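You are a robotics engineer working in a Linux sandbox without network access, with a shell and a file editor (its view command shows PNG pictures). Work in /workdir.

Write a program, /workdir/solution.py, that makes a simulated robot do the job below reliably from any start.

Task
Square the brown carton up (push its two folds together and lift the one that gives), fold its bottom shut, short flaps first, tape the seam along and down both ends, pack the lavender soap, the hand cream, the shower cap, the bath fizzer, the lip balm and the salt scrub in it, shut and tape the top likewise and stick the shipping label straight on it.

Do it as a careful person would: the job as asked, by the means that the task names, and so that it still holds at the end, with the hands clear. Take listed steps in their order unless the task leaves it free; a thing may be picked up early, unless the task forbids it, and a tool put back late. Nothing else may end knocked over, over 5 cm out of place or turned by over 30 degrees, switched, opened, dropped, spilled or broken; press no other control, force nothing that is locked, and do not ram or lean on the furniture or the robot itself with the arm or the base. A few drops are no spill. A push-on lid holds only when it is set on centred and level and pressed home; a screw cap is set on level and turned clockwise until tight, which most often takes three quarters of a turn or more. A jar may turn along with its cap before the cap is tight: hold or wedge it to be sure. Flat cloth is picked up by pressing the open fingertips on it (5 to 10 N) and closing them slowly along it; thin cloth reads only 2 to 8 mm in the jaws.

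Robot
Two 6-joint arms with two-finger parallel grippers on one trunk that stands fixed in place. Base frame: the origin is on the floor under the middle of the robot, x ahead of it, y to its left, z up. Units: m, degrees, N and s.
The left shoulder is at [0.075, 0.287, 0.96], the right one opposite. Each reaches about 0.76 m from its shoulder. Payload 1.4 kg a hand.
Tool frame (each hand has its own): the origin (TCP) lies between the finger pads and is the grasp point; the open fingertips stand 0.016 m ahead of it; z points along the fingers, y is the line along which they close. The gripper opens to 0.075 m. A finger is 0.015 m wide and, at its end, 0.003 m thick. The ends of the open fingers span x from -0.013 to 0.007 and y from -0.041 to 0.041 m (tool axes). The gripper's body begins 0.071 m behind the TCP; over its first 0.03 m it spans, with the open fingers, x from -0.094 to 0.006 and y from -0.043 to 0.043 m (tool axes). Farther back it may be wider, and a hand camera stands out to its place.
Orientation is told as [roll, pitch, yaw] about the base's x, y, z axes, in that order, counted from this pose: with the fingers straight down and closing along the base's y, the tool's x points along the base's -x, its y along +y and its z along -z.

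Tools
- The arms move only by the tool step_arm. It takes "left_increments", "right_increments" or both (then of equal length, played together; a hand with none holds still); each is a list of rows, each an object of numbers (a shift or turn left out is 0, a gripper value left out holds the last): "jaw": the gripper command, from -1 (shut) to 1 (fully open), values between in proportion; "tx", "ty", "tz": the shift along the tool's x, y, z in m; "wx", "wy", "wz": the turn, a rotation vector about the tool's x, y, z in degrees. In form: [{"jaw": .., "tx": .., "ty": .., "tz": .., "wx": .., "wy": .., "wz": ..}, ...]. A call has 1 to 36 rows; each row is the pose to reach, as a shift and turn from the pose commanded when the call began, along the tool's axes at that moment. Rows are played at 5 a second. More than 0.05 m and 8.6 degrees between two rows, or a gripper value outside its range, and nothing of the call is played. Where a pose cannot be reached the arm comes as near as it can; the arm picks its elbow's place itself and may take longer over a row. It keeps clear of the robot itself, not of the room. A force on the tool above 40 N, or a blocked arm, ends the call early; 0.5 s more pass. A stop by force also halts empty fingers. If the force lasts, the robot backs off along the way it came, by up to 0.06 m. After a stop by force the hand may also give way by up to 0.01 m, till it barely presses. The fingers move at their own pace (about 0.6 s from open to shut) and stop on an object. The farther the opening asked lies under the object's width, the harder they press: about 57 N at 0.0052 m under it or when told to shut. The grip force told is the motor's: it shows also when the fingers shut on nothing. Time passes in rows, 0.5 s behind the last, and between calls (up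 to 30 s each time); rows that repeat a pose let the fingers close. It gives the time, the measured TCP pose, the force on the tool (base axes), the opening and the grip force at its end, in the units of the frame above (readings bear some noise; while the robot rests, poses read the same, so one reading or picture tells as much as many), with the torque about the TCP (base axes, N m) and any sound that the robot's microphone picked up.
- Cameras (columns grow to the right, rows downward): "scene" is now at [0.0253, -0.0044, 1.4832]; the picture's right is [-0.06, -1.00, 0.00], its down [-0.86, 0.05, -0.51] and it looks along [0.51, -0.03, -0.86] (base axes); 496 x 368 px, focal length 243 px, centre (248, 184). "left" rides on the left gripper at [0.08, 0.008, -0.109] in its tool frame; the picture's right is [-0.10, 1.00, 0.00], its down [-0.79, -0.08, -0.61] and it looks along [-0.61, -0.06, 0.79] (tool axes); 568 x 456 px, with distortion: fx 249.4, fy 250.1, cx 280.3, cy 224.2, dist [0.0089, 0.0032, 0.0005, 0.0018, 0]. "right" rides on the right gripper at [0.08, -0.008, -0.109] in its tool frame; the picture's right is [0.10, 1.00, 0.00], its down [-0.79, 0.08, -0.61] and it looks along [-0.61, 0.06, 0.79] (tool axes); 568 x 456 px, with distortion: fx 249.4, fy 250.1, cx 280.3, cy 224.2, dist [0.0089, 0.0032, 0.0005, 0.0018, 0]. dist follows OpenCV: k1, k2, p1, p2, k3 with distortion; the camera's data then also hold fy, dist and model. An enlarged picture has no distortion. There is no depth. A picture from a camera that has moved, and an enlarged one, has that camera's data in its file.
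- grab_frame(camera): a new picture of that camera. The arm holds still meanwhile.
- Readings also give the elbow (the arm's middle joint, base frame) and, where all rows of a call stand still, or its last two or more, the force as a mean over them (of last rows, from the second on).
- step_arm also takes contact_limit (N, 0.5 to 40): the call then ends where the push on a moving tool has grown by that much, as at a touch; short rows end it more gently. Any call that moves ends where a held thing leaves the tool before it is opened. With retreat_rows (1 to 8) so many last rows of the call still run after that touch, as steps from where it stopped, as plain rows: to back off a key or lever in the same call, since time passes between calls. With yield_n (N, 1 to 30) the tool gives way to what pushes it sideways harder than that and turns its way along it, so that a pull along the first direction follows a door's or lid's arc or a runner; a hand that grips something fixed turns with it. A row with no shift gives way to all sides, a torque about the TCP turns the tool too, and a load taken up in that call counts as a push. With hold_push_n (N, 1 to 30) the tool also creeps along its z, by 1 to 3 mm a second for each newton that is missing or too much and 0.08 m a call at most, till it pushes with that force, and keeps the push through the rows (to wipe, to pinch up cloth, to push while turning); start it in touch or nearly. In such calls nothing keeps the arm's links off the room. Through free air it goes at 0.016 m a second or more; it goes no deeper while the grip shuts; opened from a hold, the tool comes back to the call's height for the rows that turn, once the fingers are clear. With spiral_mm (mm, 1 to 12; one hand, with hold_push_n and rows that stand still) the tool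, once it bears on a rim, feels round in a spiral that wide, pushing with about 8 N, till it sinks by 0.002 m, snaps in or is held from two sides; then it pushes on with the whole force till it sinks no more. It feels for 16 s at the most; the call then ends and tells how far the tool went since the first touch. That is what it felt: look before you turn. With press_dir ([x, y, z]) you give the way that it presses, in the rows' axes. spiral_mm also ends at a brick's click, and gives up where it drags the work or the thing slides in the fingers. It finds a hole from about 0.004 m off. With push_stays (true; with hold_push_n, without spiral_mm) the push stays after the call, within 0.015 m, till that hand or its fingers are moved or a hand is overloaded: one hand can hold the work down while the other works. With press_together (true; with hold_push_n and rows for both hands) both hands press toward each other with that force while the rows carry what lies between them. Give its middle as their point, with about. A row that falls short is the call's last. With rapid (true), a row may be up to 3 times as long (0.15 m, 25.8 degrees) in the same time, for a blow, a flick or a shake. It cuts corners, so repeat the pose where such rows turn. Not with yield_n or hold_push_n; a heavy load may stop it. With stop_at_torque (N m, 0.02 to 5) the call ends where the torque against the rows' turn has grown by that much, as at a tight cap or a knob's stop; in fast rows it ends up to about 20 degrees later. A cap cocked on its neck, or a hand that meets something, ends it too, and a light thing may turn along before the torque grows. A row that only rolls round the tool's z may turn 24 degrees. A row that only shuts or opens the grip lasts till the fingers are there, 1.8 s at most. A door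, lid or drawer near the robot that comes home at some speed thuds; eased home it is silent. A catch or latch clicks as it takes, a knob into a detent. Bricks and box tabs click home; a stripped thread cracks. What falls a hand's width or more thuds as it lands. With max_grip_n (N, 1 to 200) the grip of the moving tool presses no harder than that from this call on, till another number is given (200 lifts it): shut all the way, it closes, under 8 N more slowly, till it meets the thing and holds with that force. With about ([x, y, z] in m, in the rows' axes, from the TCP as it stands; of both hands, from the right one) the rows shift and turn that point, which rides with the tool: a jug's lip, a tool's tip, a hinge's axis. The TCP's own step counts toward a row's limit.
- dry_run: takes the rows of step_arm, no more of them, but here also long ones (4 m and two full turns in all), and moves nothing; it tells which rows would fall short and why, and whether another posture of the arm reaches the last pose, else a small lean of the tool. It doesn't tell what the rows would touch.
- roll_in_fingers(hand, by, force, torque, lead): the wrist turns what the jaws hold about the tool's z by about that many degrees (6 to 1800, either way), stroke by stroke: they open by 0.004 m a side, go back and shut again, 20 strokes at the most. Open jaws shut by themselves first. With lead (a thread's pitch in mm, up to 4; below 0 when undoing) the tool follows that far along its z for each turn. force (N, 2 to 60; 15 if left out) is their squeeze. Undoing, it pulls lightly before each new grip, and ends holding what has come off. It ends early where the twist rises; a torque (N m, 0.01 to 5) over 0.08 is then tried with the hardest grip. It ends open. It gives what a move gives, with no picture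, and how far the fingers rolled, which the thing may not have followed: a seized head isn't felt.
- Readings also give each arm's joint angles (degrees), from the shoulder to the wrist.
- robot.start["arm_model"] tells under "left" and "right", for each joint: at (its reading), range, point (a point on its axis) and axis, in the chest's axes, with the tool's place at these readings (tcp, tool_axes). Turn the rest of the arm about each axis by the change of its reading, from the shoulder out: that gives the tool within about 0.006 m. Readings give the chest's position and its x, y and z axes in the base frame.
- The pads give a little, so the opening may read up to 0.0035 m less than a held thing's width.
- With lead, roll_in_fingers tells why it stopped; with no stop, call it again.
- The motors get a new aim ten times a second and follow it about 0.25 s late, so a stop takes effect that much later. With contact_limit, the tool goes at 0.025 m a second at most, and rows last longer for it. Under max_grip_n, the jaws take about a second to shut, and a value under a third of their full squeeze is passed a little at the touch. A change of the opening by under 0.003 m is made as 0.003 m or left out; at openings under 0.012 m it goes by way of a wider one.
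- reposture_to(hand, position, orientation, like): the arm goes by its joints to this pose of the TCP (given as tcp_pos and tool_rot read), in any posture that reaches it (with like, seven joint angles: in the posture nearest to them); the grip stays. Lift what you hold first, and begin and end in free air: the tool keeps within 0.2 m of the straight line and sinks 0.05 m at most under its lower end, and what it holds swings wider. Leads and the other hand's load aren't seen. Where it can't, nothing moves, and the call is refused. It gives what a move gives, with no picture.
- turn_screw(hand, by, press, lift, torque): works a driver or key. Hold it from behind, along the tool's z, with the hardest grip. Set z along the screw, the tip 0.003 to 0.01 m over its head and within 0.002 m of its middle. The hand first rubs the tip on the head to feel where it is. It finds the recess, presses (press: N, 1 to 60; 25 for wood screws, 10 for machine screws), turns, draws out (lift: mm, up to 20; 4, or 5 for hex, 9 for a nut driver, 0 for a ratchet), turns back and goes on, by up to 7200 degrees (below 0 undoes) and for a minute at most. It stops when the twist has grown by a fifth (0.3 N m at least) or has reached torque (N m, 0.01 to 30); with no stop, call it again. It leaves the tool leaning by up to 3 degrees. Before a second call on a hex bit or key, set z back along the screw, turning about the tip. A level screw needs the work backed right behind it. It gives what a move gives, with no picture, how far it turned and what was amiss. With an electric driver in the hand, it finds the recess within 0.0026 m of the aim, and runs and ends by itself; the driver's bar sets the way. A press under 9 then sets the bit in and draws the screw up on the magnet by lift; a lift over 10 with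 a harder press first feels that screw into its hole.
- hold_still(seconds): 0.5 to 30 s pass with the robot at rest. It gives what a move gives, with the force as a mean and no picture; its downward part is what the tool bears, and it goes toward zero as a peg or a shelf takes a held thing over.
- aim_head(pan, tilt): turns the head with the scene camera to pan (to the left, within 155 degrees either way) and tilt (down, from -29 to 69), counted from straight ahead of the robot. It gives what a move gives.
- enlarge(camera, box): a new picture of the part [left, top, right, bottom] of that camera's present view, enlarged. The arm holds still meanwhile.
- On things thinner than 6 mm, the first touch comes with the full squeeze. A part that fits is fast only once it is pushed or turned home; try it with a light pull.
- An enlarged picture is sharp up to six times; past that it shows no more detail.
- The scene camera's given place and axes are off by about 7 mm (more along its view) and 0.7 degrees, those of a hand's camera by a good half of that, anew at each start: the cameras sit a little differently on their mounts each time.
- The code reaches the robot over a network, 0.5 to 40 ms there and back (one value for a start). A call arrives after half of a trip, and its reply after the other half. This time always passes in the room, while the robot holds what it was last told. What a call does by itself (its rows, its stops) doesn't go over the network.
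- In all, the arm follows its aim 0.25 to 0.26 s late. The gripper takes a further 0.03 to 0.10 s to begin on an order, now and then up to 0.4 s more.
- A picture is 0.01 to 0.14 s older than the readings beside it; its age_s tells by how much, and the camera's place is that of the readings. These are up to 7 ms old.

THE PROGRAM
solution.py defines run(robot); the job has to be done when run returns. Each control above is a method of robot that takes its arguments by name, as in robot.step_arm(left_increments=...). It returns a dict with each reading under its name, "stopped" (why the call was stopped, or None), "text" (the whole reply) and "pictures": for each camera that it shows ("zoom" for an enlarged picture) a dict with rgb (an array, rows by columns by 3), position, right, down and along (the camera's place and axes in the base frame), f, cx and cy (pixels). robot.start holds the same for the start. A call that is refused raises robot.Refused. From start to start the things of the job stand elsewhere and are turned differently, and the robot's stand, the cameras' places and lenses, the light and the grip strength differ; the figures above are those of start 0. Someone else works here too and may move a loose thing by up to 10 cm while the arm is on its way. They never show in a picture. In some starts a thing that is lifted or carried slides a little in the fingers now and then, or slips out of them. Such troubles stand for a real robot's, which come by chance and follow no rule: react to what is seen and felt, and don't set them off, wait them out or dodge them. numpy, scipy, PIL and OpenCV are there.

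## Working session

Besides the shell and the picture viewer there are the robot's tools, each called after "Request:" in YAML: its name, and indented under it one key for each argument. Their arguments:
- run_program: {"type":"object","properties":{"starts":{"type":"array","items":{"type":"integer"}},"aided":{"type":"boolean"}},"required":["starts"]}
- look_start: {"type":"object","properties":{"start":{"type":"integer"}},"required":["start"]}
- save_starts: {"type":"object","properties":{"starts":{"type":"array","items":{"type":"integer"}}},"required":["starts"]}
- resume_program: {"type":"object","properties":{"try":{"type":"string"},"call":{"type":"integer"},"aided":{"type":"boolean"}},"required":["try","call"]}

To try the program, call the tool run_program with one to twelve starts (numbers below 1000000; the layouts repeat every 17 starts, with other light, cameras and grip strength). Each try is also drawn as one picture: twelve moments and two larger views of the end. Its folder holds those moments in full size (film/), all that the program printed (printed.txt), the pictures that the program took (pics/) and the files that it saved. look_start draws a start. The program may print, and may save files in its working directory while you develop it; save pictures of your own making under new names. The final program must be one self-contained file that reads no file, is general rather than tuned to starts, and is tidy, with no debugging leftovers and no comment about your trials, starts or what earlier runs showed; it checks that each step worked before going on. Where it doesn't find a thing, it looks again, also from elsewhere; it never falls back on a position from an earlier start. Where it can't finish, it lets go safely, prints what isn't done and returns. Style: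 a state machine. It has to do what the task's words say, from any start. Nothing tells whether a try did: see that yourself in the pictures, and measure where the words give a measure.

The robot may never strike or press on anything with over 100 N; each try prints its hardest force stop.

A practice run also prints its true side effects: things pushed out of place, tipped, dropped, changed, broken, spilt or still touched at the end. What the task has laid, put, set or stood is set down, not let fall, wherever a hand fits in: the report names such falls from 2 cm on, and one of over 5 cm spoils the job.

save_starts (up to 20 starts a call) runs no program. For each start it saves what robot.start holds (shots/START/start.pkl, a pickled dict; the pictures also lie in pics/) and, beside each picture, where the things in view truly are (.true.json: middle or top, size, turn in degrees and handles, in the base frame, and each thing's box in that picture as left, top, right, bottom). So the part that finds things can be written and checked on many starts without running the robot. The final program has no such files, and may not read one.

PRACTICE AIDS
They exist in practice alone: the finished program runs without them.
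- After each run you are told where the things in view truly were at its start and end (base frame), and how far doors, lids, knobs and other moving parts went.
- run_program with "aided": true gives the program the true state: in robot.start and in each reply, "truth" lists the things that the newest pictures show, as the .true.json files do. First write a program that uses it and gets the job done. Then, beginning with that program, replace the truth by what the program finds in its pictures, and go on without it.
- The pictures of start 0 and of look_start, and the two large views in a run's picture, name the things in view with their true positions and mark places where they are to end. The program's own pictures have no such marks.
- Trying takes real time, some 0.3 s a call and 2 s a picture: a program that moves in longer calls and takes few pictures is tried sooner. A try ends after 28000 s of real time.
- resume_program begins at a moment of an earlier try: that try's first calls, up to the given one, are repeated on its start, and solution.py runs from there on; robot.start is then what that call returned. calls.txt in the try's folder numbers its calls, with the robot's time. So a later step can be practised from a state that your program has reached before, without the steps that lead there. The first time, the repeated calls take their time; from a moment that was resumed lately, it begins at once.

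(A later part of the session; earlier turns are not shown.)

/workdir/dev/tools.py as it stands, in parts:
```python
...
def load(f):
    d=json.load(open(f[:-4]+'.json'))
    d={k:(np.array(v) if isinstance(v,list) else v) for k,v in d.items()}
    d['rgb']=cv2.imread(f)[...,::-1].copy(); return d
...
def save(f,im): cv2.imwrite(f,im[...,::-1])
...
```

```bash
cd /workdir/dev; cat base.py plan.py
```

```text
import numpy as np, cv2, json, time
from scipy.spatial.transform import Rotation as Rot
np.set_printoptions(precision=4, suppress=True, linewidth=160)
HANDS = ('left', 'right')
SIDE = {'left': 1.0, 'right': -1.0}
R0 = np.diag([-1., 1, -1])
T0 = np.array([[0., 0, 1], [0, 1, 0], [-1, 0, 0]])
X, Y, Z = np.eye(3)
TABLE = 0.74
def V(*a): return np.array(a, float)
def unit(v): return np.asarray(v, float) / np.linalg.norm(v)
def turn(axis, deg): return Rot.from_rotvec(unit(axis) * np.radians(deg)).as_matrix()
def rpy(r, p, y): return Rot.from_euler('xyz', [r, p, y], degrees=True).as_matrix() @ R0
def to_rpy(R): return Rot.from_matrix(R @ R0).as_euler('xyz', degrees=True)
def pose(p, R=np.eye(3)):
    T = np.eye(4); T[:3, :3] = R; T[:3, 3] = p
    return T
def inv(T): return pose(-T[:3, :3].T @ T[:3, 3], T[:3, :3].T)
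def at(T, p): return np.asarray(p, float) @ T[:3, :3].T + T[:3, 3]
def shifted(T, d): return pose(T[:3, 3] + d, T[:3, :3])
def about(T, point, axis, deg):
    R = turn(axis, deg)
    return pose(point + R @ (T[:3, 3] - point), R @ T[:3, :3])
def axes(z, x=None, y=None):
    z = unit(z)
    if x is None: x = np.cross(y, z)
    x = unit(x - z * (np.dot(x, z)))
    return np.column_stack([x, np.cross(z, x), z])
def gap(A, B):
    return np.linalg.norm(A[:3, 3] - B[:3, 3]), np.degrees(Rot.from_matrix(A[:3, :3].T @ B[:3, :3]).magnitude())
def blend(A, B, s):
    w = Rot.from_matrix(A[:3, :3].T @ B[:3, :3]).as_rotvec()
    return pose(A[:3, 3] + s * (B[:3, 3] - A[:3, 3]), A[:3, :3] @ Rot.from_rotvec(w * s).as_matrix())
def wrap(d): return (d + 180) % 360 - 180
LIM = np.array([[-148, 173], [-88, 118], [2, 175], [-88, 88], [2, 178], [-118, 118.]])
def fk(hand, q, chain=False):
    s = SIDE[hand]
    R = turn(Z, -s * q[0]); p = V(0.06, 0.3 * s, 0.96) + R @ V(0.02, 0, 0); pts = [p]
    R = R @ turn(Y, q[1]); p = p + R @ V(0, 0, 0.264); pts.append(p)
    R = R @ turn(Y, q[2] - 90); p = p + R @ V(0.245, 0, 0.06); pts.append(p)
    R = R @ turn(Y, q[3]); p = p + R @ V(0.074, 0, 0); pts.append(p)
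    R = R @ turn(Z, s * (q[4] - 90)) @ turn(X, -s * q[5]) @ T0
    T = pose(p + R @ V(0.044, 0, 0.1663), R)
    return (T, pts) if chain else T
def ik(hand, T):
    s = SIDE[hand]; R = T[:3, :3]
    w = T[:3, 3] - R @ V(0.044, 0, 0.1663) - V(0.06, 0.3 * s, 0.96)
    a = np.degrees(np.arctan2(w[1], w[0]))
    M = turn(Z, -a) @ R @ T0.T
    psi = np.degrees(np.arcsin(np.clip(M[1, 0], -1, 1)))
    phi = np.degrees(np.arctan2(-M[2, 0], M[0, 0]))
    rho = np.degrees(np.arctan2(-M[1, 2], M[1, 1]))
    r = np.hypot(w[0], w[1]) - 0.02 - 0.074 * np.cos(np.radians(phi)); h = w[2] + 0.074 * np.sin(np.radians(phi))
    d = np.hypot(r, h); l1, l2 = 0.264, np.hypot(0.245, 0.06)
    c = (l1 * l1 + d * d - l2 * l2) / (2 * l1 * d); e = (l1 * l1 + l2 * l2 - d * d) / (2 * l1 * l2)
    q2 = np.degrees(np.arctan2(r, h) - np.arccos(np.clip(c, -1, 1)))
    q4 = 180 - np.degrees(np.arccos(np.clip(e, -1, 1))) + np.degrees(np.arctan2(0.06, 0.245))
    q = V(-s * a, q2, q4, wrap(phi - q2 - q4 + 90), 90 + s * psi, -s * rho)
    room = min(np.min(q - LIM[:, 0]), np.min(LIM[:, 1] - q), (l1 + l2 - d) * 1000)
    return q, room
CAM = {}
for h, sg in SIDE.items():
    CAM[h] = pose([0.08, 0.008 * sg, -0.109], axes([-0.611, -0.063 * sg, 0.789], x=V(-0.1 * sg, 0.995, 0)))
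def cam_pose(pic): return pose(pic['position'], np.column_stack([pic['right'], pic['down'], pic['along']]))
def proj(pic, p):
    d = at(inv(cam_pose(pic)), p)
    return np.stack([pic['cx'] + pic['f'] * d[..., 0] / d[..., 2], pic['cy'] + pic.get('fy', pic['f']) * d[..., 1] / d[..., 2]], -1)
def nearest(line, T):
    fine = [blend(a, b, s) for a, b in zip(line, line[1:]) for s in np.linspace(0, 1, 11)]
    return min(fine, key=lambda F: np.hypot(*(np.array(gap(F, T)) * (1, 0.002))))
import pickle, os
def log(*a):
    with open('log.txt', 'a') as f: print(*a, file=f)
class Rig:
    def mark(self, name, **kw):
        log('MARK', name, self.n)
        pickle.dump(dict(cmd=self.cmd, jaw=self.jaw, n=self.n, truth=self.truth, pic=getattr(self, 'pic', None), kw=kw), open(f'mark_{name}.pkl', 'wb'))
    def restore(self, run, name):
        d = pickle.load(open(f'/workdir/runs/{run}/mark_{name}.pkl', 'rb'))
        kw = d.pop('kw'); self.__dict__.update(d); return kw
    def back(self, run, n):
        def each(name):
            with open(f'/workdir/runs/{run}/{name}.pkl', 'rb') as f:
                while True:
                    try: yield pickle.load(f)
                    except EOFError: return
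        for k, cmd, r in each('rec'):
            if k <= n: self.cmd = cmd
        for k, name, things in each('truth'):
            if k <= n: self.truth.update({t['name']: t for t in things})
        self.n = n
    def __init__(self, robot):
        self.robot = robot; self.last = robot.start
        self.cmd = {h: self.tcp(h) for h in HANDS}
        self.jaw = {h: self.last[h + '_width'] / 0.0375 - 1 for h in HANDS}
        self.truth = {}; self.n = 0
    def tcp(self, h): return pose(self.last[h + '_tcp_pos'], rpy(*self.last[h + '_tool_rot']))
    def force(self, h): return np.array(self.last[h + '_force'])
    def joints(self, h): return np.delete(self.last[h + '_joint angles'], 2)
    def width(self, h): return self.last[h + '_width']
    def call(self, name, **kw):
        r = getattr(self.robot, name)(**kw); self.n += 1
        if 'left_tcp_pos' in r: self.last = r
        if 'truth' in r and r['pictures']:
            self.fresh = r['truth']
            for t in r['truth']: self.truth[t['name']] = t
            with open('truth.pkl', 'ab') as f: pickle.dump((self.n, name, r['truth']), f)
        return r
    def play(self, paths, jaws={}, **kw):
        n = max(len(p) for p in paths.values())
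        for a in range(0, n, 36):
            args = {}; ends = {}; starts = dict(self.cmd)
            for h, P in paths.items():
                Ti = inv(self.cmd[h]); rows = []
                for k in range(a, min(a + 36, n)):
                    ends[h] = P[min(k, len(P) - 1)]
                    D = Ti @ ends[h]; w = Rot.from_matrix(D[:3, :3]).as_rotvec(degrees=True)
                    rows.append(dict(zip(('tx', 'ty', 'tz', 'wx', 'wy', 'wz'), map(float, (*D[:3, 3], *w)))))
                    if h in jaws: rows[-1]['jaw'] = float(jaws[h])
                args[h + '_increments'] = rows
            r = self.call('step_arm', **args, **kw)
            self.jaw.update(jaws)
            self.cmd.update(ends)
            if not r['stopped']:
                with open('rec.pkl', 'ab') as f: pickle.dump((self.n, dict(self.cmd), {k: v for k, v in r.items() if k not in ('pictures', 'truth', 'text')}), f)
            extra = [l for l in r['text'].split('\n') if not l.startswith(('t:', 'stops so far', 'left_', 'right_', 'chest', 'head', 'left joints', 'right joints'))]
            if extra or r['stopped']: log('   call', self.n, '|', ' / '.join(extra).replace("the force on the tool changed by as much as was asked; the commanded pose now lies on the row's line, as far along as the tool got", 'CONTACT'))
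            for h in paths:
                if h + ' hand out of reach' in r['text'] and np.any(np.array(gap(self.cmd[h], self.tcp(h))) > (0.005, 2)): self.cmd[h] = self.tcp(h)
            if r['stopped']:
                for h, P in paths.items():
                    line = [starts[h]] + [P[min(k, len(P) - 1)] for k in range(a, min(a + 36, n))]
                    self.cmd[h] = nearest(line, self.tcp(h)) if "row's line" in r['stopped'] else self.tcp(h)
                if 'passed its limit' in r['stopped']: self.show('FORCE'); raise SystemExit
                return r
        return r
    def go(self, left=None, right=None, v=0.2, w=40, jaws={}, rest=0, **kw):
        goals = {h: (g if isinstance(g, list) else [g]) for h, g in zip(HANDS, (left, right)) if g is not None}
        m = max(len(g) for g in goals.values()); paths = {h: [] for h in goals}; cur = dict(self.cmd)
        for i in range(m):
            nxt = {h: g[min(i, len(g) - 1)] for h, g in goals.items()}
            n = int(np.ceil(max(max(np.array(gap(cur[h], nxt[h])) * 5 / (v, w)) for h in goals) - 1e-6)) or 1
            for h in goals:
                paths[h] += [blend(cur[h], nxt[h], k / n) for k in range(1, n + 1)]; cur[h] = nxt[h]
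        for h in goals: paths[h] += [paths[h][-1]] * rest
        return self.play(paths, jaws, **kw)
    def swing(self, left=None, right=None, jaws={}, v=0.22, w=40, **kw):
        paths = {}
        for h, g in zip(HANDS, (left, right)):
            if g is None: continue
            qa = ik(h, self.cmd[h])[0]; qb, room = ik(h, g)
            if room < 0: log('   UNREACHABLE', h, qb, room)
            fine = [fk(h, qa + (qb - qa) * s) for s in np.linspace(0, 1, 11)]
            n = int(np.ceil(10 * max(max(np.array(gap(a, b)) * 5 / (v, w)) for a, b in zip(fine, fine[1:])))) or 1
            paths[h] = [fk(h, qa + (qb - qa) * k / n) for k in range(1, n)] + [g]
        return self.play(paths, jaws, **kw)
    def sync(self, h):
        T = self.cmd[h]
        r = self.call('reposture_to', hand=h, position=T[:3, 3].tolist(), orientation=to_rpy(T[:3, :3]).tolist(), like=list(self.last[h + '_joint angles']))
    def grip(self, h, width, n=4, **kw):
        return self.play({h: [self.cmd[h]] * n}, {h: np.clip(width / 0.0375 - 1, -1, 1)}, **kw)
    def look(self, cam='scene'): return self.call('grab_frame', camera=cam)['pictures'][cam]
    def zoom(self, cam, pic, p, times):
        u, v = proj(pic, p); H, W = pic['rgb'].shape[:2]; a, b = W / times / 2, H / times / 2
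        u = np.clip(u, a, W - a); v = np.clip(v, b, H - b)
        return self.call('enlarge', camera=cam, box=[int(u - a), int(v - b), int(u + a), int(v + b)])['pictures']['zoom']
    def show(self, tag='', hands=HANDS):
        for h in hands:
            T = self.tcp(h); C = self.cmd[h]
            log(f'[{self.n}] t={self.last["t"]} {tag} {h[0]} p', (T[:3, 3] * 1000).round().astype(int), 'off', ((T[:3, 3] - C[:3, 3]) * 1000).round(1), Rot.from_matrix(T[:3, :3] @ C[:3, :3].T).as_rotvec(degrees=True).round(1), 'F', self.force(h), 'M', self.last[h + '_wrist_torque'], 'w', self.width(h))
PARK = {h: pose([0.1, 0.62 * s, 1.0], rpy(0, 0, 60 * s)) for h, s in SIDE.items()}
def view_pose(h, eye, target, lo=-180, hi=180):
    best = None
    for spin in np.arange(lo, hi, 10):
        Rc = axes(np.array(target) - eye, x=V(0.01, 0.02, 1) + X * 0.3) @ turn(Z, spin) @ turn(X, -20)
        T = pose(eye, Rc) @ inv(CAM[h]); room = ik(h, T)[1]
        low = at(T, [[0, 0.04, 0.016], [0, -0.04, 0.016], [-0.1, 0.045, -0.07], [-0.1, -0.045, -0.07]])[:, 2].min()
        if low > 0.82 and (best is None or room > best[0]): best = room, T
    return best
def carton_truth(g, tag=''):
    out = []
    for t in g.fresh:
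        if t['name'].startswith('brown carton') and 'now' in t: out.append(f"{''.join(w[0] for w in t['name'][13:].replace(' flap','').replace('bottom','Bottom').replace('top','Top').split())}={t['now']:.1f}")
        elif t['name'].startswith('brown carton'): out.append(f"{t['name'][13:]}:{t.get('centre', t.get('top'))}y{t['yaw']:.0f}t{t.get('tilt','')}")
        elif 'tape' in t['name'] and 'gun' not in t['name']: out.append(str({k: v for k, v in t.items() if k != 'box'}))
    log('  ', tag, ' '.join(sorted(out)))
def snap(g, p, times=2.5, tag=''):
    if not hasattr(g, 'pic'): g.pic = g.look()
    z = g.zoom('scene', g.pic, p, times); carton_truth(g, tag); return z

def jac(h, q):
    T = fk(h, q); J = np.zeros((6, 6))
    for i in range(6):
        U = fk(h, q + 0.01 * np.eye(6)[i])
        J[:, i] = np.r_[U[:3, 3] - T[:3, 3], Rot.from_matrix(U[:3, :3] @ T[:3, :3].T).as_rotvec()] / np.radians(0.01)
    return J
STIFF = V(350, 330, 330, 17, 17, 10)
def loaded(h, T, F, p=(0, 0, 0.016), M=(0, 0, 0)):
    q = ik(h, T)[0]
    w = np.r_[F, np.cross(T[:3, :3] @ p, F) + M]
    return fk(h, q + np.degrees(jac(h, q).T @ w / STIFF))
def hull(width):
    pts = [(x, s * (width / 2 + t), z) for s in (-1, 1) for z, back, thick in
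           ((0.016, -0.008, 0.003), (0.003, -0.014, 0.006), (-0.01, -0.022, 0.009), (-0.03, -0.048, 0.015), (-0.045, -0.074, 0.02), (-0.06, -0.1, 0.024))
           for x in np.linspace(back, 0.006, 4) for t in (0, thick)]
    pts += [(x, y, z) for x in np.linspace(-0.094, 0.006, 5) for y in (-0.043, 0, 0.043) for z in (-0.071, -0.09)]
    pts += [(-0.044 + 0.033 * np.cos(a), 0.033 * np.sin(a), z) for a in np.arange(8) * np.pi / 4 for z in (-0.12, -0.16, -0.2)]
    pts += [(0.088 + x, y, -0.12 + z) for x in (-0.014, 0.014) for y in (-0.02, 0.02) for z in (-0.014, 0.014)]
    pts += [(x, 0, -0.13) for x in (0.0, 0.025, 0.05)]
    return np.array(pts)

def spin(k, deg):
    """Turns about axis k by an array of angles."""
    a = np.radians(deg); R = np.zeros(np.shape(a) + (3, 3)); i, j = (k + 1) % 3, (k + 2) % 3
    R[..., k, k] = 1; R[..., i, i] = R[..., j, j] = np.cos(a); R[..., j, i] = np.sin(a); R[..., i, j] = -np.sin(a)
    return R
def balls(hand, Q, held):
    """Centres (postures x balls x 3) and radii of the balls that stand for an arm with the tool points held."""
    s = SIDE[hand]; Q = np.atleast_2d(Q)
    R = spin(2, -s * Q[:, 0]); a = V(0.06, 0.3 * s, 0.96) + R @ V(0.02, 0, 0)
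    R = R @ spin(1, Q[:, 1]); b = a + R @ V(0, 0, 0.264)
    R = R @ spin(1, Q[:, 2] - 90); c = b + R @ V(0.05, 0, 0.06); d = b + R @ V(0.245, 0, 0.06)
    R = R @ spin(1, Q[:, 3]); e = d + R @ V(0.074, 0, 0); motor = [e + R @ V(0, 0, z) for z in (0.04, 0.07)]
    R = R @ spin(2, s * (Q[:, 4] - 90)) @ spin(0, -s * Q[:, 5]) @ T0
    arm = [a + (b - a) * k for k in (0.5, 0.75, 1)] + [c + (d - c) * k for k in np.linspace(0, 1, 6)] + [e] + motor
    tool = e[:, None] + (held[:, :3] + V(0.044, 0, 0.1663)) @ R.transpose(0, 2, 1)
    return np.concatenate([np.stack(arm, 1), tool], 1), np.r_[0.05, 0.05, 0.06, [0.04] * 5, 0.047, 0.04, 0.04, 0.04, held[:, 3]]
def hand_balls(width):
    pts = [(x, s * (width / 2 + r), z, r) for s in (-1, 1) for z, back, r in
           ((0.0145, -0.008, 0.0015), (0.003, -0.014, 0.003), (-0.01, -0.022, 0.0045), (-0.03, -0.048, 0.0075), (-0.045, -0.074, 0.01), (-0.06, -0.1, 0.012))
           for x in np.linspace(back + r, 0.006 - r, 2 + int(-back / 0.03))]
    pts += [(x, y, -0.081, 0.011) for x in np.linspace(-0.084, -0.004, 4) for y in (-0.033, 0, 0.033)]
    pts += [(-0.044, 0, z, 0.036) for z in (-0.115, -0.14)]
    pts += [(0.088, 0, -0.12, 0.02)] + [(x, 0, -0.13, 0.01) for x in (0.005, 0.03, 0.055)]
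    return np.array(pts)
def block(T, lo, hi):
    """A box given by two corners in the frame T."""
    return inv(T @ pose((V(*lo) + V(*hi)) / 2)), (V(*hi) - V(*lo)) / 2
FIXED = [block(np.eye(4), (-0.08, -0.425, 0.85), (0.157, 0.425, 0.895)), block(np.eye(4), (-0.075, -0.035, 0.89), (0.0, 0.035, 1.6)),
         block(np.eye(4), (-0.08, -0.07, 1.4), (0.08, 0.07, 1.6)), block(np.eye(4), (0.1, -1, 0.6), (1.2, 1, TABLE))]
def clearance(P, r, blocks, other=None):
    """Least distance of each posture's balls from the boxes and from the balls of the other arm."""
    best = np.full(len(P), 9.0)
    for Ti, half in blocks:
        d = np.abs(at(Ti, P)) - half
        best = np.minimum(best, (np.linalg.norm(np.maximum(d, 0), axis=-1) + np.minimum(d.max(-1), 0) - r).min(1))
    if other is not None:
        O, ro = other
        d = np.sqrt(np.maximum((P * P).sum(-1)[..., None] + (O * O).sum(-1) - 2 * P @ O.T, 0))
        best = np.minimum(best, (d - r[:, None] - ro).min((1, 2)))
    return best
def route(h, qa, qb, held, blocks, other, margin=0.025):
    """Joint postures from qa to qb that keep the margin, or as much of it as the two ends allow."""
    weight = V(1.5, 1.5, 1.2, 0.7, 0.6, 0.4); rng = np.random.default_rng(0)
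    def free(Q): return clearance(*balls(h, Q, held), blocks, other)
    ends = np.minimum(free([qa, qb]) - 0.002, margin)
    def clear(a, b):
        Q = a + (b - a) * np.linspace(0, 1, 2 + int(np.abs((b - a) * weight).max() / 3))[:, None]
        need = np.minimum(margin, np.minimum(*[c + 0.0005 * np.linalg.norm((Q - q) * weight, axis=1) for c, q in zip(ends, (qa, qb))]))
        return np.all(free(Q) >= need)
    if clear(qa, qb): return [qa, qb]
    trees = [[qa]], [[qb]]
    for k in range(1500):
        q = np.clip(qa + (qb - qa) * rng.uniform() + rng.normal(size=6) * (8 + k * 0.05) / weight, LIM[:, 0] + 4, LIM[:, 1] - 4)
        if free(q)[0] < margin: continue
        near = [min(t, key=lambda p: np.linalg.norm((p[-1] - q) * weight) + 10 * len(p)) for t in trees]
        ok = [clear(p[-1], q) for p in near]
        if all(ok):
            way = near[0] + [q] + near[1][::-1]; out = [way[0]]; i = 0
            while i < len(way) - 1:
                i = next(j for j in range(len(way) - 1, i, -1) if j == i + 1 or clear(way[i], way[j])); out.append(way[i])
            return out
        for t, p, o in zip(trees, near, ok):
            if o: t.append(p + [q])
def travel(g, h, goal, blocks=(), jaw=None, extra=None, v=0.22, w=40):
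    qa = ik(h, g.cmd[h])[0]; qb, room = ik(h, goal)
    if room < 0: log('   UNREACHABLE', h, qb, room); raise SystemExit
    o = HANDS[h == 'left']; P, r = balls(o, g.joints(o), hand_balls(g.width(o)))
    held = hand_balls(max(g.width(h), 0 if jaw is None else (jaw + 1) * 0.0375))
    if extra is not None: held = np.r_[held, extra]
    t = time.time(); way = route(h, qa, qb, held, FIXED + list(blocks), (P[0], r))
    log('   travel', h, way and len(way), round(time.time() - t, 2), clearance(*balls(h, [qa, qb], held), FIXED + list(blocks), (P[0], r)))
    if way is None: raise SystemExit
    rows = []
    for a, b in zip(way, way[1:]):
        fine = [fk(h, a + (b - a) * s) for s in np.linspace(0, 1, 11)]
        n = int(np.ceil(10 * max(max(np.array(gap(A, B)) * 5 / (v, w)) for A, B in zip(fine, fine[1:])))) or 1
        rows += [fk(h, a + (b - a) * k / n) for k in range(1, n + 1)]
    return g.play({h: rows[:-1] + [goal]}, {} if jaw is None else {h: jaw})
def check(h, Ts, blocks=(), width=0.0, tag=''):
    Q = [ik(h, T) for T in Ts]
    log('   check', tag, h, 'room', [round(q[1]) for q in Q], 'clear', (1000 * clearance(*balls(h, [q[0] for q in Q], hand_balls(width)), FIXED[:3] + list(blocks))).round())
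def ikv(hand,T):
    s=SIDE[hand]; R=T[...,:3,:3]
    w=T[...,:3,3]-R@V(0.044,0,0.1663)-V(0.06,0.3*s,0.96)
    a=np.arctan2(w[...,1],w[...,0]); c,sn=np.cos(a),np.sin(a)
    Rz=np.zeros(R.shape); Rz[...,0,0]=c;Rz[...,0,1]=sn;Rz[...,1,0]=-sn;Rz[...,1,1]=c;Rz[...,2,2]=1
    M=Rz@R@T0.T
    psi=np.degrees(np.arcsin(np.clip(M[...,1,0],-1,1))); phi=np.arctan2(-M[...,2,0],M[...,0,0]); rho=np.degrees(np.arctan2(-M[...,1,2],M[...,1,1]))
    r=np.hypot(w[...,0],w[...,1])-0.02-0.074*np.cos(phi); h=w[...,2]+0.074*np.sin(phi)
    d=np.hypot(r,h); l1,l2=0.264,np.hypot(0.245,0.06)
    c=(l1*l1+d*d-l2*l2)/(2*l1*d); e=(l1*l1+l2*l2-d*d)/(2*l1*l2)
    q2=np.degrees(np.arctan2(r,h)-np.arccos(np.clip(c,-1,1))); q4=180-np.degrees(np.arccos(np.clip(e,-1,1)))+np.degrees(np.arctan2(0.06,0.245))
    q=np.stack([-s*np.degrees(a),q2,q4,wrap(np.degrees(phi)-q2-q4+90),90+s*psi,-s*rho],-1)
    room=np.minimum(np.minimum((q-LIM[:,0]).min(-1),(LIM[:,1]-q).min(-1)),(l1+l2-d)*1000/3)
    return q,room
def choose(h, options, scenes, width=0.0, tips=False, other=None, extra=None, cost=0, tag=''):
    """The index of the path (options x steps x poses) with the most reach and clearance to spare; scenes holds the boxes of each step."""
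    options = np.asarray(options); Q, room = ikv(h, options); room = room.min(1)
    held = hand_balls(width)
    if not tips: held = held[held[:, 2] < 0]
    if extra is not None: held = np.r_[held, extra]
    clear = np.full(len(options), -1.0); ok = np.argsort(-room)[:300]; ok = ok[room[ok] > min(0, room.max() - 5)]
    clear[ok] = np.min([clearance(*balls(h, Q[ok, k], held), FIXED + list(scenes[k % len(scenes)]), other) for k in range(options.shape[1])], 0)
    a, b = room / 15, clear / 0.01
    score = np.minimum(np.minimum(a, b), 1) + 0.1 * (np.minimum(a, 2) + np.minimum(b, 2)) - cost
    i = int(score.argmax()); log('   choose', tag, h, i, 'room', round(room[i]), 'clear', round(clear[i] * 1000, 1))
    return i
def postures():
    """Tool orientations whose fingers point downward or up to 70 degrees off it."""
    out = []
    for lean in range(0, 71, 10):
        for az in np.linspace(0, 360, max(1, int(36 * np.sin(np.radians(lean)))), endpoint=False):
            out += [turn(turn(Z, az) @ X, lean) @ turn(Z, s) @ R0 for s in range(0, 360, 15)]
    return np.array(out)
POSTURES = postures()
def trace(h, tips, scenes, others=None, width=0.0, fits=None, R=POSTURES, tag=''):
    """Tool poses that take the fingertips through the points with reach and clearance to spare, turning little on the way."""
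    held = hand_balls(width); held = held[held[:, 2] < 0]; quat = Rot.from_matrix(R).as_quat(); stages = []
    for k, p in enumerate(tips):
        T = np.tile(np.eye(4), (len(R), 1, 1)); T[:, :3, :3] = R; T[:, :3, 3] = p - R[:, :, 2] * 0.016
        Q, room = ikv(h, T); ok = np.flatnonzero(room > min(2, room.max() - 3))
        cost = np.maximum(0, 1 - room[ok] / 20) ** 2 * 2 + (0 if fits is None else fits(k, R[ok]))
        clear = clearance(*balls(h, Q[ok], held), FIXED + list(scenes[k % len(scenes)]))
        cost += np.maximum(0, 1 - clear / 0.015) ** 2 * 2
        keep = np.argsort(cost)[:400]; ok, cost, clear = ok[keep], cost[keep], clear[keep]
        if others is not None:
            apart = clearance(*balls(h, Q[ok], held), [], others[k % len(others)]); cost += np.maximum(0, 1 - apart / 0.03) ** 2 * 3
            clear = np.minimum(clear, apart)
        back = None
        if stages:
            move = np.degrees(2 * np.arccos(np.minimum(1, np.abs(quat[ok] @ quat[stages[-1][0]].T))))
            total = stages[-1][1] + move / 60 + (move / 20) ** 2 * 0.3
            back = total.argmin(1); cost = cost + total.min(1)
        stages.append((ok, cost, back, T[ok], room[ok], clear))
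    i = stages[-1][1].argmin(); total = stages[-1][1][i]; out = []; notes = []
    for ok, cost, back, T, room, clear in stages[::-1]:
        out.append(T[i]); notes.append((round(room[i]), round(clear[i] * 1000)))
        if back is not None: i = back[i]
    log('   trace', tag, h, round(total, 1), notes[::-1])
    return out[::-1]
def arm_balls(h, Ts, width=0.0):
    P, r = balls(h, ikv(h, np.array(Ts))[0], hand_balls(width))
    return [(p, r) for p in P]
```

```bash
cd /workdir/dev; cat s1.py s2.py s3.py tools.py lib.py; cat ../last.sh; cat e20.py c1.py k1.py
```

```text
def tip(p, R, side=0.0):
    """Tool pose whose fingertip (or the one at tool y = side) is at p."""
    return pose(np.asarray(p, float) - R @ V(0, side, 0.016), R)
def tip_of(T, side=0.0): return at(T, [0, side, 0.016])
def carton_frame(g):
    t = g.truth['brown carton']; c = t['centre']
    return pose([c[0], c[1], TABLE], turn(Z, t['yaw'] + 90))
def touch(g, h, d, dist, limit=4):
    r = g.go(**{h: shifted(g.cmd[h], np.asarray(d) * dist)}, v=0.02, contact_limit=limit)
    return bool(r['stopped'])
def park(g):
    g.call('aim_head', pan=0, tilt=55)
    g.swing(PARK['left'], PARK['right'])
def drag(g, C, D):
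    spots = {'left': V(0, 0.08, 0.008), 'right': V(0, -0.13, 0.012)}
    def hands(F, up): return [tip(at(F, spots[h]) + Z * up, F[:3, :3] @ turn(X, -30 * SIDE[h]) @ turn(Y, -10) @ R0) for h in HANDS]
    g.swing(*hands(C, 0.12), jaws={h: -1 for h in HANDS})
    g.go(*hands(C, 0.012))
    drop = {}
    for h, T in zip(HANDS, hands(C, 0)):
        touch(g, h, -Z, 0.025, 3); drop[h] = g.tcp(h)[:3, 3] - T[:3, 3]
    g.show('pressed')
    pull = [unit(b[:3, 3] - a[:3, 3] + 1e-9) for a, b in zip(hands(C, 0), hands(D, 0))]
    way = [[loaded(h, shifted(T, drop[h]), 3 * d - 6 * Z) for h, T, d in zip(HANDS, hands(blend(C, D, s), 0), pull)] for s in np.linspace(0, 1, 5)]
    both(g, way, v=0.06, w=15, rest=1); g.show('dragged')
    g.go(*[shifted(T, drop[h]) for h, T in zip(HANDS, hands(D, 0.004))], v=0.03)
    g.go(*hands(D, 0.08))
def lean(C, deg): return axes(turn(C[:3, 0], deg) @ -Z, x=-C[:3, 0])
def corner(th):
    t = np.radians(th)
    return V(0, -0.11 - 0.15 * np.cos(t), 0.0035 + 0.15 * np.sin(t))
def square(g, C, shift, F0=30):
    ex, ey = C[:3, 0], C[:3, 1]
    def L(y, z): return tip(at(C, [0, y, z]), lean(C, -35))
    def Rt(y, z, deg=5): return tip(at(C, [0, y, z]), lean(C, deg))
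    def where(h): return at(inv(C), tip_of(g.tcp(h)))
    g.go(L(0.128, 0.07), Rt(-0.28, 0.07), jaws={'left': -1, 'right': -1})
    g.go(L(0.128, 0.012), Rt(-0.28, 0.012), v=0.1)
    z0 = {}
    for h in HANDS:
        touch(g, h, -Z, 0.025); z0[h] = where(h)[2]
    log('table', z0)
    zl, zr = z0['left'] + 0.0015, z0['right'] + 0.004
    cl, cr = zl, zr
    g.go(L(0.125, cl + 0.006), Rt(-0.277, cr + 0.006), v=0.05)
    for k in range(3):
        g.go(L(0.125 - 0.004 * k, cl), Rt(-0.277 + 0.004 * k, cr), v=0.05)
        cl += 0.7 * (zl - where('left')[2]); cr += 0.7 * (zr - where('right')[2])
    g.go(L(0.108, cl), Rt(-0.26, cr), v=0.03, rest=1); log('in', where('left'), where('right'), g.force('left'), g.force('right'))
    def stage(th, F, part=0, up=0, back=0):
        y = shift * part; t = np.radians(th)
        under = np.interp(th, [10, 50, 105, 135], [0.005, 0.012, 0.012, 0.026])
        p = corner(th) + turn(X, min(-12, 90 - th)) @ V(0, -np.interp(th, [0, 60], [0.002, 0.006]), -under)
        A = tip(at(C, [0, 0.11 + y + up * 0.4 + back, cl + up]), lean(C, -35 - 25 * part)); B = Rt(p[1] + y, p[2] + cr - 0.004)
        return loaded('left', A, -ey * F - Z * F * 0.05), loaded('right', B, ey * F - Z * np.interp(th, [5, 90, 135], [0, 3, 4]))
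    for seq in (((2, F0),), ((5, F0), (9, F0 * 0.9), (15, 20)), ((25, 14), (40, 10), (55, 7), (70, 6, 0, 0.002), (85, 5, 0, 0.012)), ((92, 5, 0.5, 0.015), (100, 4, 1, 0.015)), ((110, 4, 1, 0.015, 0.003), (118, 3, 1, 0.015, 0.006)), ((126, 2, 1, 0.015, 0.015), (136, 1, 1, 0.015, 0.03))):
        both(g, [stage(*s) for s in seq], v=0.06, rest=1); log(seq[-1], where('left'), where('right'), g.force('left'), g.force('right'))
        snap(g, at(C, [0, -0.03, 0.06]))
    g.go(None, [stage(t, 0, 1)[1] for t in (122, 110, 97, 85, 70)], v=0.08)
    g.go(shifted(g.cmd['left'], ey * 0.02 + Z * 0.08), shifted(g.cmd['right'], -ey * 0.04)); snap(g, at(C, [0, -0.03, 0.06]))
def fork(C, th, W=0.045, deg=22):
    t, l = np.radians(max(th, 90 - deg)), np.radians(deg)
    dy = W * np.cos(l) - 0.0035 / np.sin(t) + (W * np.sin(l) - 0.0035) / np.tan(t)
    return tip(at(C, corner(th) + V(0, dy, 0.0035)), lean(C, deg), W / 2)
def overbend(g, C, th0):
    ey = C[:3, 1]; A = tip(at(C, [0, 0.115, 0.008]), lean(C, -40))
    F = fork(C, th0)
    g.go(shifted(A, ey * 0.02 + Z * 0.02), shifted(F, Z * 0.03 - ey * 0.015), jaws={'right': 0.045 / 0.0375 - 1})
    g.go([shifted(A, ey * 0.01), A], [shifted(F, Z * 0.003 - ey * 0.012), F], v=0.06); snap(g, at(C, [0, -0.03, 0.06]))
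    def stage(th, H, N): return loaded('right', fork(C, th), ey * H - Z * N)
    g.go(None, [stage(t, 4, np.interp(t, [70, 100], [1, 7])) for t in np.linspace(th0 + 8, 104, 5)], v=0.08, rest=1); g.show('104'); snap(g, at(C, [0, -0.03, 0.06]))
    g.go([shifted(A, ey * 0.05 + Z * 0.03), shifted(A, ey * 0.12 + Z * 0.13)], v=0.12)
    g.go(None, [stage(t, 0, 7) for t in (112, 120, 128, 135)], v=0.06, rest=1); g.show('135'); snap(g, at(C, [0, -0.03, 0.06]))
    g.go(None, [stage(t, 0, n) for t, n in ((125, 3), (112, 3), (100, 2), (90, 0), (80, -6), (72, -12))], v=0.06); g.show('80')
    g.go(None, shifted(g.cmd['right'], Z * 0.04 - ey * 0.06)); snap(g, at(C, [0, -0.03, 0.06]))
def true_base(g):
    M = true_middle(g); th = np.radians(180 - g.truth['brown carton back wall']['now'])
    p = at(M, [0, 0.075 * np.cos(th), 0]); p[2] = TABLE
    return pose(p, M[:3, :3]), np.degrees(th)
def true_frame(g):
    i = g.truth['brown carton inside']; C = pose([*i['top'][:2], TABLE], turn(Z, i['yaw'] + 90))
    return shifted(C, C[:3, 0] * 0.0445)
def true_middle(g):
    seen = {t['name'][13:]: t for t in g.fresh if t['name'].startswith('brown carton')}
    w = seen['back wall']; ex = -np.array(w['axis']); ex *= np.sign(ex[0]); th = np.radians(180 - w['now'])
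    R = axes(Z, x=ex)
    return pose(np.array(w['centre']) + R @ V(0, 0.075 * np.cos(th), -0.075 * np.sin(th) - 0.00175), R)
def clasp(M, phase, off=0.0, force=0.0, slope=33):
    """Both tools with their open fingertips on the end walls of a carton whose middle is the frame M."""
    out = []
    for h in HANDS:
        s = SIDE[h]
        R = M[:3, :3] @ turn(Y, phase) @ axes([0, -s * np.cos(np.radians(slope)), -np.sin(np.radians(slope))], x=Z)
        T = tip(at(M, [0, s * (0.1155 + off), 0]), R)
        out.append(loaded(h, T, -s * force * M[:3, 1]) if force else T)
    return out
def both(g, way, **kw): return g.go([w[0] for w in way], [w[1] for w in way], **kw)
def quarter(g, A, B, sense=1, F=8):
    p0, p1 = (-55, 35)[::sense]
    g.swing(*clasp(shifted(A, Z * 0.08), p0, 0.05), jaws={h: 0.6 for h in HANDS})
    both(g, [clasp(A, p0, 0.035), clasp(A, p0, 0.012)], v=0.1)
    off = -0.004
    for k in range(5):
        both(g, [clasp(A, p0, off, F)], v=0.03, rest=2)
        got = (g.force('left') - g.force('right')) @ A[:3, 1] / 2; log('off', off, got, np.linalg.norm(tip_of(g.tcp('left')) - tip_of(g.tcp('right'))))
        if got > F - 1.5: break
        off -= np.clip((F - got) * 0.0005, 0.002, 0.005)
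    g.show('clasp'); snap(g, A[:3, 3])
    way = []
    for s in np.linspace(0, 1, 10):
        M = blend(A, B, s); M[2, 3] = TABLE + 0.17
        way.append(clasp(M, p0 + (p1 - p0) * s, off, F))
    both(g, way, v=0.1, w=30, rest=1); g.show('turned'); snap(g, B[:3, 3])
    both(g, [clasp(B, p1, off, F)], v=0.04, rest=1); g.show('down'); snap(g, B[:3, 3])
    both(g, [clasp(B, p1, off), clasp(B, p1, 0.04)], v=0.05); snap(g, B[:3, 3])

def tube(M): return [block(M, (-0.128, -0.13, -0.08), (0.128, 0.13, 0.08))]
def stand_up(g, M, th, S):
    """M: middle of the lying tube; S: frame on the table under the standing carton, x along the seam."""
    t = np.radians(th); h = 'right'
    W = M @ pose([0, -0.075 * np.cos(t), 0.075 * np.sin(t) + 0.00175])
    def G(depth, slope=0, up=0): return pose([-0.1255, -0.02, up], turn(Y, slope)) @ tip([depth, 0, 0], turn(Z, 10) @ axes(X, x=-Y))
    travel(g, 'left', PARK['left'], tube(M))
    travel(g, h, W @ G(-0.03, 42, 0.008), tube(M), jaw=0.5)
    check(h, [W @ G(0.022, 42, 0.008)], width=0.056)
    g.go(None, W @ G(0.022, 42, 0.008), v=0.08, rest=1); g.show('in', [h]); snap(g, M[:3, 3])
    for w, up in ((0.04, 0.014), (0.025, 0.025), (0, 0.045)):
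        g.go(None, W @ G(0.022, 42, up), v=0.03, jaws={h: w / 0.0375 - 1}, rest=2); g.show('grip', [h]); snap(g, M[:3, 3])
    E = S @ pose([0, -0.075 * np.sin(t) - 0.00175, 0.1255], np.column_stack([-Z, X, -Y]))
    A = W @ G(0.022, 42) @ inv(G(0.022)); way = []
    for s in np.linspace(0, 1, 7):
        U = blend(A, E, s)
        low = at(U, [[x, y, z] for x in (-0.126, 0.126) for y in (-0.11, 0.14) for z in (0, -0.155)])[:, 2].min()
        way.append(shifted(U, Z * (TABLE + 0.03 - low)) @ G(0.022))
    check(h, way)
    g.go(None, way[:3], v=0.1, w=35); snap(g, M[:3, 3])
    g.go(None, way[3:], v=0.12, w=35); snap(g, S[:3, 3] + Z * 0.12)
    g.go(None, E @ G(0.022), v=0.04, rest=1); g.show('down', [h]); snap(g, S[:3, 3] + Z * 0.12)
    g.grip(h, 0.03)
    g.go(None, E @ G(-0.02), v=0.08)
    travel(g, h, PARK[h], [block(S, (-0.13, -0.085, 0), (0.13, 0.085, 0.252))]); snap(g, S[:3, 3] + Z * 0.12)

def true_stand(g, th=90):
    c = g.truth['brown carton']; t = np.radians(th); up = c['centre'][2] > 0.83
    R = turn(Z, c['yaw'] + 180)
    return pose(V(*c['centre'][:2], TABLE) + R @ V(-0.075 * np.cos(t), -0.075 * np.sin(t) - 0.00175, 0), R)
def flap_frame(S, rim, which, deg):
    """Frame of a flap: origin mid crease, z up the flap, x its outer normal. which: 0 far end, 1 left side, 2 near end, 3 right side."""
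    half, z = ((0.11, rim - 0.007), (0.075, rim))[which % 2]
    return S @ pose([0, 0, 0], turn(Z, 90 * which)) @ pose([half, 0, z], turn(Y, -deg))
def carton_blocks(S, rim, angles, solid=False):
    out = [block(S, (-0.115, -0.08, 0), (0.115, 0.08, rim))] if solid else []
    for k, a in enumerate(angles):
        w = (0.075, 0.11)[k % 2]
        out.append(block(flap_frame(S, rim, k, a), (0, -w, 0), (0.004, w, 0.075)))
        if not solid: out.append(block(flap_frame(S, rim, k, 0), (0, -w, -rim), (0.004, w, 0)))
    return out
def short_paths(S, rim, steps, far='left'):
    paths = {}; others = None
    for h, k in ((far, 0), (HANDS[far == 'left'], 2)):
        tips = [at(flap_frame(S, rim, k, a), [0.005, 0, 0.058]) for a in steps]
        scenes = [carton_blocks(S, rim, [a + 25 if a < 50 else a + 5, 0] * 2) for a in steps]
        if others is None:
            for a, scene in zip(steps, scenes): scene.append(block(pose(at(flap_frame(S, rim, 2, a), [0.005, 0, 0.058]), S[:3, :3]), (-0.1, -0.04, 0), (0.025, 0.04, 0.25)))
        paths[h] = trace(h, tips, scenes, others); others = arm_balls(h, paths[h])
    return paths
def short_flaps(g, S, rim, last=140):
    steps = (-20, 0, 20, 40, 60, 80, 100, 120, last); paths = short_paths(S, rim, steps)
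    for h in HANDS:
        travel(g, h, paths[h][0], carton_blocks(S, rim, (0, 0, 0, 0), True), jaw=-1)
    for a, b in ((0, 4), (4, 6), (6, 7), (7, 8), (8, 9)):
        g.go(paths['left'][a:b], paths['right'][a:b], v=0.06, rest=1); g.show(str(steps[b - 1])); snap(g, at(S, [0, 0, rim]))
    g.go(paths['left'][7:3:-1], paths['right'][7:3:-1], v=0.08); snap(g, at(S, [0, 0, rim]))
    g.go(paths['left'][3], paths['right'][3], v=0.08)
    for h in HANDS: travel(g, h, PARK[h], carton_blocks(S, rim, (60, 0, 60, 0), True))
    snap(g, at(S, [0, 0, rim]))
exec(open('/workdir/dev/base.py').read())
import glob
def load(f):
    d=json.load(open(f[:-4]+'.json'))
    d={k:(np.array(v) if isinstance(v,list) else v) for k,v in d.items()}
    d['rgb']=cv2.imread(f)[...,::-1].copy(); return d
def ortho(pic,T,xr,yr,res=0.0005,grid=0.01):
    xs=np.arange(*xr,res); ys=np.arange(yr[1],yr[0],-res)
    G=np.stack([*np.meshgrid(xs,ys),np.zeros((len(ys),len(xs)))],-1)
    uv=proj(pic,at(T,G)).astype(np.float32)-0.5
    im=cv2.remap(pic['rgb'],uv[...,0],uv[...,1],cv2.INTER_CUBIC)
    if grid:
        o=im.copy()
        for x in np.arange(np.ceil(xr[0]/grid),xr[1]/grid):
            c=int(round((x*grid-xr[0])/res)); cv2.line(o,(c,0),(c,9999),(0,0,255) if x%5 else (0,255,0),1)
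            if x%5==0: cv2.putText(im,'%d'%round(x*grid*1000),(c+2,12),0,0.45,(0,0,0),2); cv2.putText(o,'%d'%round(x*grid*1000),(c+2,12),0,0.45,(0,0,0),2)
        for y in np.arange(np.ceil(yr[0]/grid),yr[1]/grid):
            c=int(round((yr[1]-y*grid)/res)); cv2.line(o,(0,c),(9999,c),(0,0,255) if y%5 else (0,255,0),1)
            if y%5==0: cv2.putText(im,'%d'%round(y*grid*1000),(2,c-2),0,0.45,(0,0,0),2); cv2.putText(o,'%d'%round(y*grid*1000),(2,c-2),0,0.45,(0,0,0),2)
        im=cv2.addWeighted(im,0.7,o,0.3,0)
    return im
def save(f,im): cv2.imwrite(f,im[...,::-1])
def recs(run):
    out=[]
    with open(f'/workdir/runs/{run}/rec.pkl','rb') as f:
        while True:
            try: out.append(pickle.load(f))
            except EOFError: return out
def lastrun(): return sorted(os.listdir('/workdir/runs'))[-1]
exec(open('/workdir/dev/tools.py').read())
for f in ('plan','s1','s2','s3'): exec(open(f'/workdir/dev/{f}.py').read())
log=print
#!/bin/bash
# usage: last.sh cols scale [skip] ; prints log + montage of program's pictures
cd /workdir; R=$(ls -d runs/* | sort -V | tail -1); echo $R; date; cat $R/log.txt
python3 mont.py pics/m.png ${1:-4} ${2:-1} $(ls $R/pics/*.png | grep -v '/000_' | tail -n +${3:-1} | head -${4:-100})
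def run(robot):
    g=Rig(robot); park(g); rng=np.random.default_rng(2); data=[]
    def keep(kind,pic): data.append((kind,{k:v for k,v in pic.items()},g.fresh,{k:v for k,v in g.last.items() if k not in ('pictures','truth','text')}))
    pic=g.look(); keep('scene',pic)
    for p in ((.4,.45),(.45,.1),(.4,-.3),(.6,.2)): keep('zoom',g.zoom('scene',pic,V(*p,.75),2.5))
    low=[block(np.eye(4),(0.1,-1,0.6),(1.2,1,0.84)),block(np.eye(4),(0.62,-1,0.6),(1.2,1,1.1))]
    for h in HANDS:
        n=0
        while n<36:
            T=pose([rng.uniform(.22,.55),SIDE[h]*rng.uniform(-.1,0.4),rng.uniform(.87,1.12)],POSTURES[rng.integers(len(POSTURES))])
            q,room=ik(h,T)
            if room<8 or clearance(*balls(h,q,hand_balls(0.075)),FIXED+low)[0]<0.03: continue
            K=T@CAM[h]; d=K[:3,:3]@unit(V(0,-0.3,1))
            if d[2]>-0.45: continue
            hit=K[:3,3]+d*(0.74-K[2,3])/d[2]
            if not(0.3<hit[0]<0.7 and -0.4<hit[1]<0.4): continue
            travel(g,h,T,low); n+=1; keep(h,g.look(h))
        travel(g,h,PARK[h],low)
    pickle.dump(data,open('cal.pkl','wb'))
exec(open('/workdir/dev/lib.py').read())
D=pickle.load(open('/workdir/runs/035_start11/cal.pkl','rb'))
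p=D[0][1]; print({k:v for k,v in p.items() if k!='rgb'})
im=ortho(p,pose([0,0,0.74],turn(Z,-90)),(-0.8,0.85),(0.1,0.95),res=0.00125,grid=0.02)
save('/workdir/pics/m.png',im)
exec(open('/workdir/dev/tools.py').read()); exec(open('/workdir/dev/fastik.py').read())
def grasp(xg,p,flip=0,under=0):
    return pose([xg-0.105,0.036,0], turn(X,180*under)@turn(Z,180*flip)@turn(Y,-(90-p))@R0)
def gunpose(C,u,w,al):
    a=np.radians(al); gx=-V(np.sin(a),0,np.cos(a)); gy=V(-np.cos(a),0,np.sin(a))
    return C@pose([u,0,w],np.column_stack([gx,gy,np.cross(gx,gy)]))
if __name__=='__main__':
  path=[(-0.125,-0.055,0),(-0.125,0.012,0),(0,0.012,20),(0.125,0.012,55),(0.125,-0.055,55),(0.135,-0.06,35)]
  P=np.array([gunpose(np.eye(4),*s) for s in path])
  keys=[(yaw,xc,yc) for yaw in range(-180,180,10) for xc in (0.3,0.36,0.42,0.48) for yc in (0.0,0.07,0.14,0.21)]
  Cs=np.array([[pose([xc,yc,top],turn(Z,yaw)) for top in (0.916,0.845)] for yaw,xc,yc in keys])
  A=Cs[:,:,None]@P[None,None]
  for hand in HANDS:
   for flip in (0,1):
    for under in (0,1):
     res=[]
     for p in (15,35,45,60,75,90,105,120,145):
      for xg in (-0.08,-0.11,-0.15):
        q,room=ikv(hand,A@grasp(xg,p,flip,under)); r=room.min((1,2)); i=r.argmax()
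        res.append((round(r[i],1),p,xg,keys[i],room[i].round().tolist()))
     res.sort(reverse=True); print(hand,'flip',flip,'under',under)
     for r in res[:4]: print('   ',r)
```

```bash
cd /workdir; ls; ls runs | tail -20; ls runs/035_start11; cat start0/pics/000_scene.json | head -50; ls shots | head -30
```

```text
__pycache__
dev
last.sh
mont.py
pics
runs
shots
solution.py
start0
017_start11
018_start11
019_start11
020_start11
021_start11
022_start11
023_start11
024_start11
025_start11
026_start11
027_start11
028_start11
029_start11
030_start11
031_start11
032_start11
033_start11
034_start11
035_start11
035_start28
cal.pkl
calls.txt
film
film.png
log.txt
pics
printed.txt
rec.pkl
solution.py
truth.pkl
{"position": [0.0253, -0.0044, 1.4832], "right": [-0.0614, -0.9981, 0.0], "down": [-0.8595, 0.0528, -0.5084], "along": [0.5075, -0.0312, -0.8611], "f": 242.7, "cx": 248.0, "cy": 184.0, "age_s": 0.034}0
1
10
11
12
13
14
15
16
2
3
4
5
6
7
8
9
```

```bash
cd /workdir; cat > dev/c2.py <<'E'
exec(open('/workdir/dev/lib.py').read())
ims=[]
for s in (11,28):
    D=pickle.load(open(f'/workdir/runs/035_start{s}/cal.pkl','rb'))
    for k in (5,8,13,20,45,50):
        ims.append(D[k][1]['rgb'])
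    print(D[5][1].keys(), {k:v for k,v in D[5][1].items() if k!='rgb'}); print(D[5][3])
    for t in D[0][2]: print({k:v for k,v in t.items() if k in('name','centre','top','yaw','size')}) if s==11 else 0
save('pics/m.png',np.vstack([np.hstack(ims[i:i+3]) for i in range(0,12,3)]))
E
python3 dev/c2.py
```

```text
dict_keys(['position', 'right', 'down', 'along', 'f', 'cx', 'cy', 'fy', 'dist', 'model', 'age_s', 'rgb']) {'position': array([0.4242, 0.3775, 0.9927]), 'right': array([ 0.9959, -0.0849,  0.0303]), 'down': array([-0.0713, -0.5374,  0.8403]), 'along': array([-0.0551, -0.8391, -0.5412]), 'f': 249.4, 'cx': 280.3, 'cy': 224.2, 'fy': 250.1, 'dist': array([0.0089, 0.0032, 0.0005, 0.0018, 0.    ]), 'model': 'radial', 'age_s': 0.063}
{'stopped': None, 't': 9.6, 'left_tcp_pos': [0.4179, 0.2652, 0.9167], 'left_tool_rot': [-0.2, -19.6, -89.5], 'left_force': [1.1, -0.1, 1.2], 'left_wrist_torque': [0.03, 0.02, 0.0], 'left_width': 0.0751, 'left_finger_force': 0.1, 'left_joint angles': [3.3, 19.8, 0.0, 94.5, 64.6, 70.4, -86.1], 'left_elbow': [0.169, 0.294, 1.2081], 'right_tcp_pos': [0.0998, -0.62, 1.0003], 'right_tool_rot': [-0.1, -0.2, -60.2], 'right_force': [0.2, 2.4, -0.5], 'right_wrist_torque': [-0.01, -0.01, 0.02], 'right_width': 0.0751, 'right_finger_force': 0.2, 'right_joint angles': [-80.2, 20.5, 0.0, 75.7, 83.7, 90.1, -20.0], 'right_elbow': [0.0791, -0.4109, 1.2071], "left joints allow a turn about the tool's z of": [30.0, -210.0], 'chest position': [0.0001, -0.0, 0.9599], 'chest axes': [[1.0, 0.0, 0.0], [0.0, 1.0, 0.0], [0.0, 0.0, 1.0]], 'head pan, tilt': [0.0, 55.1]}
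{'name': 'lavender soap', 'centre': [0.336, -0.424, 0.758], 'size': [0.075, 0.048, 0.028], 'yaw': -1.0}
{'name': 'brown carton inside', 'top': [0.382, 0.14, 0.818], 'size': [0.208, 0.138], 'yaw': -79.0}
{'name': 'hand cream', 'centre': [0.356, -0.34, 0.759], 'size': [0.1, 0.032, 0.03], 'yaw': -7.0}
{'name': 'shower cap', 'centre': [0.342, -0.254, 0.757], 'size': [0.06, 0.045, 0.026], 'yaw': -1.0}
{'name': 'bath fizzer', 'centre': [0.457, -0.262, 0.762], 'size': [0.042, 0.042, 0.036], 'yaw': -7.0}
{'name': 'lip balm', 'centre': [0.459, -0.347, 0.754], 'size': [0.04, 0.04, 0.02], 'yaw': -4.0}
{'name': 'salt scrub', 'centre': [0.441, -0.428, 0.762], 'size': [0.048, 0.048, 0.036], 'yaw': -4.0}
{'name': 'shipping label', 'centre': [0.589, 0.221, 0.815], 'size': [0.076, 0.114, 0.0], 'yaw': -99.0}
dict_keys(['position', 'right', 'down', 'along', 'f', 'cx', 'cy', 'fy', 'dist', 'model', 'age_s', 'rgb']) {'position': array([0.4233, 0.3766, 0.9936]), 'right': array([ 0.9961, -0.0833,  0.0307]), 'down': array([-0.0707, -0.5363,  0.8411]), 'along': array([-0.0536, -0.8399, -0.54  ]), 'f': 249.4, 'cx': 280.3, 'cy': 224.2, 'fy': 250.1, 'dist': array([0.0089, 0.0032, 0.0005, 0.0018, 0.    ]), 'model': 'radial', 'age_s': 0.019}
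{'stopped': None, 't': 9.5, 'left_tcp_pos': [0.4163, 0.2653, 0.9176], 'left_tool_rot': [-0.1, -19.6, -89.5], 'left_force': [2.9, 0.3, 0.0], 'left_wrist_torque': [0.02, 0.02, 0.01], 'left_width': 0.075, 'left_finger_force': 0.0, 'left_joint angles': [3.3, 19.3, 0.0, 95.0, 64.5, 70.4, -86.1], 'left_elbow': [0.167, 0.294, 1.2089], 'right_tcp_pos': [0.0991, -0.6181, 0.9999], 'right_tool_rot': [-0.1, 0.2, -60.2], 'right_force': [0.0, 1.8, -0.3], 'right_wrist_torque': [-0.01, 0.02, 0.01], 'right_width': 0.075, 'right_finger_force': 0.1, 'right_joint angles': [-80.2, 20.4, 0.0, 75.9, 83.8, 90.2, -20.0], 'right_elbow': [0.079, -0.41, 1.2072], "left joints allow a turn about the tool's z of": [30.0, -210.0], 'chest position': [-0.0002, 0.0, 0.9599], 'chest axes': [[1.0, 0.0, 0.0], [0.0, 1.0, 0.0], [0.0, 0.0, 1.0]], 'head pan, tilt': [0.0, 55.0]}
```

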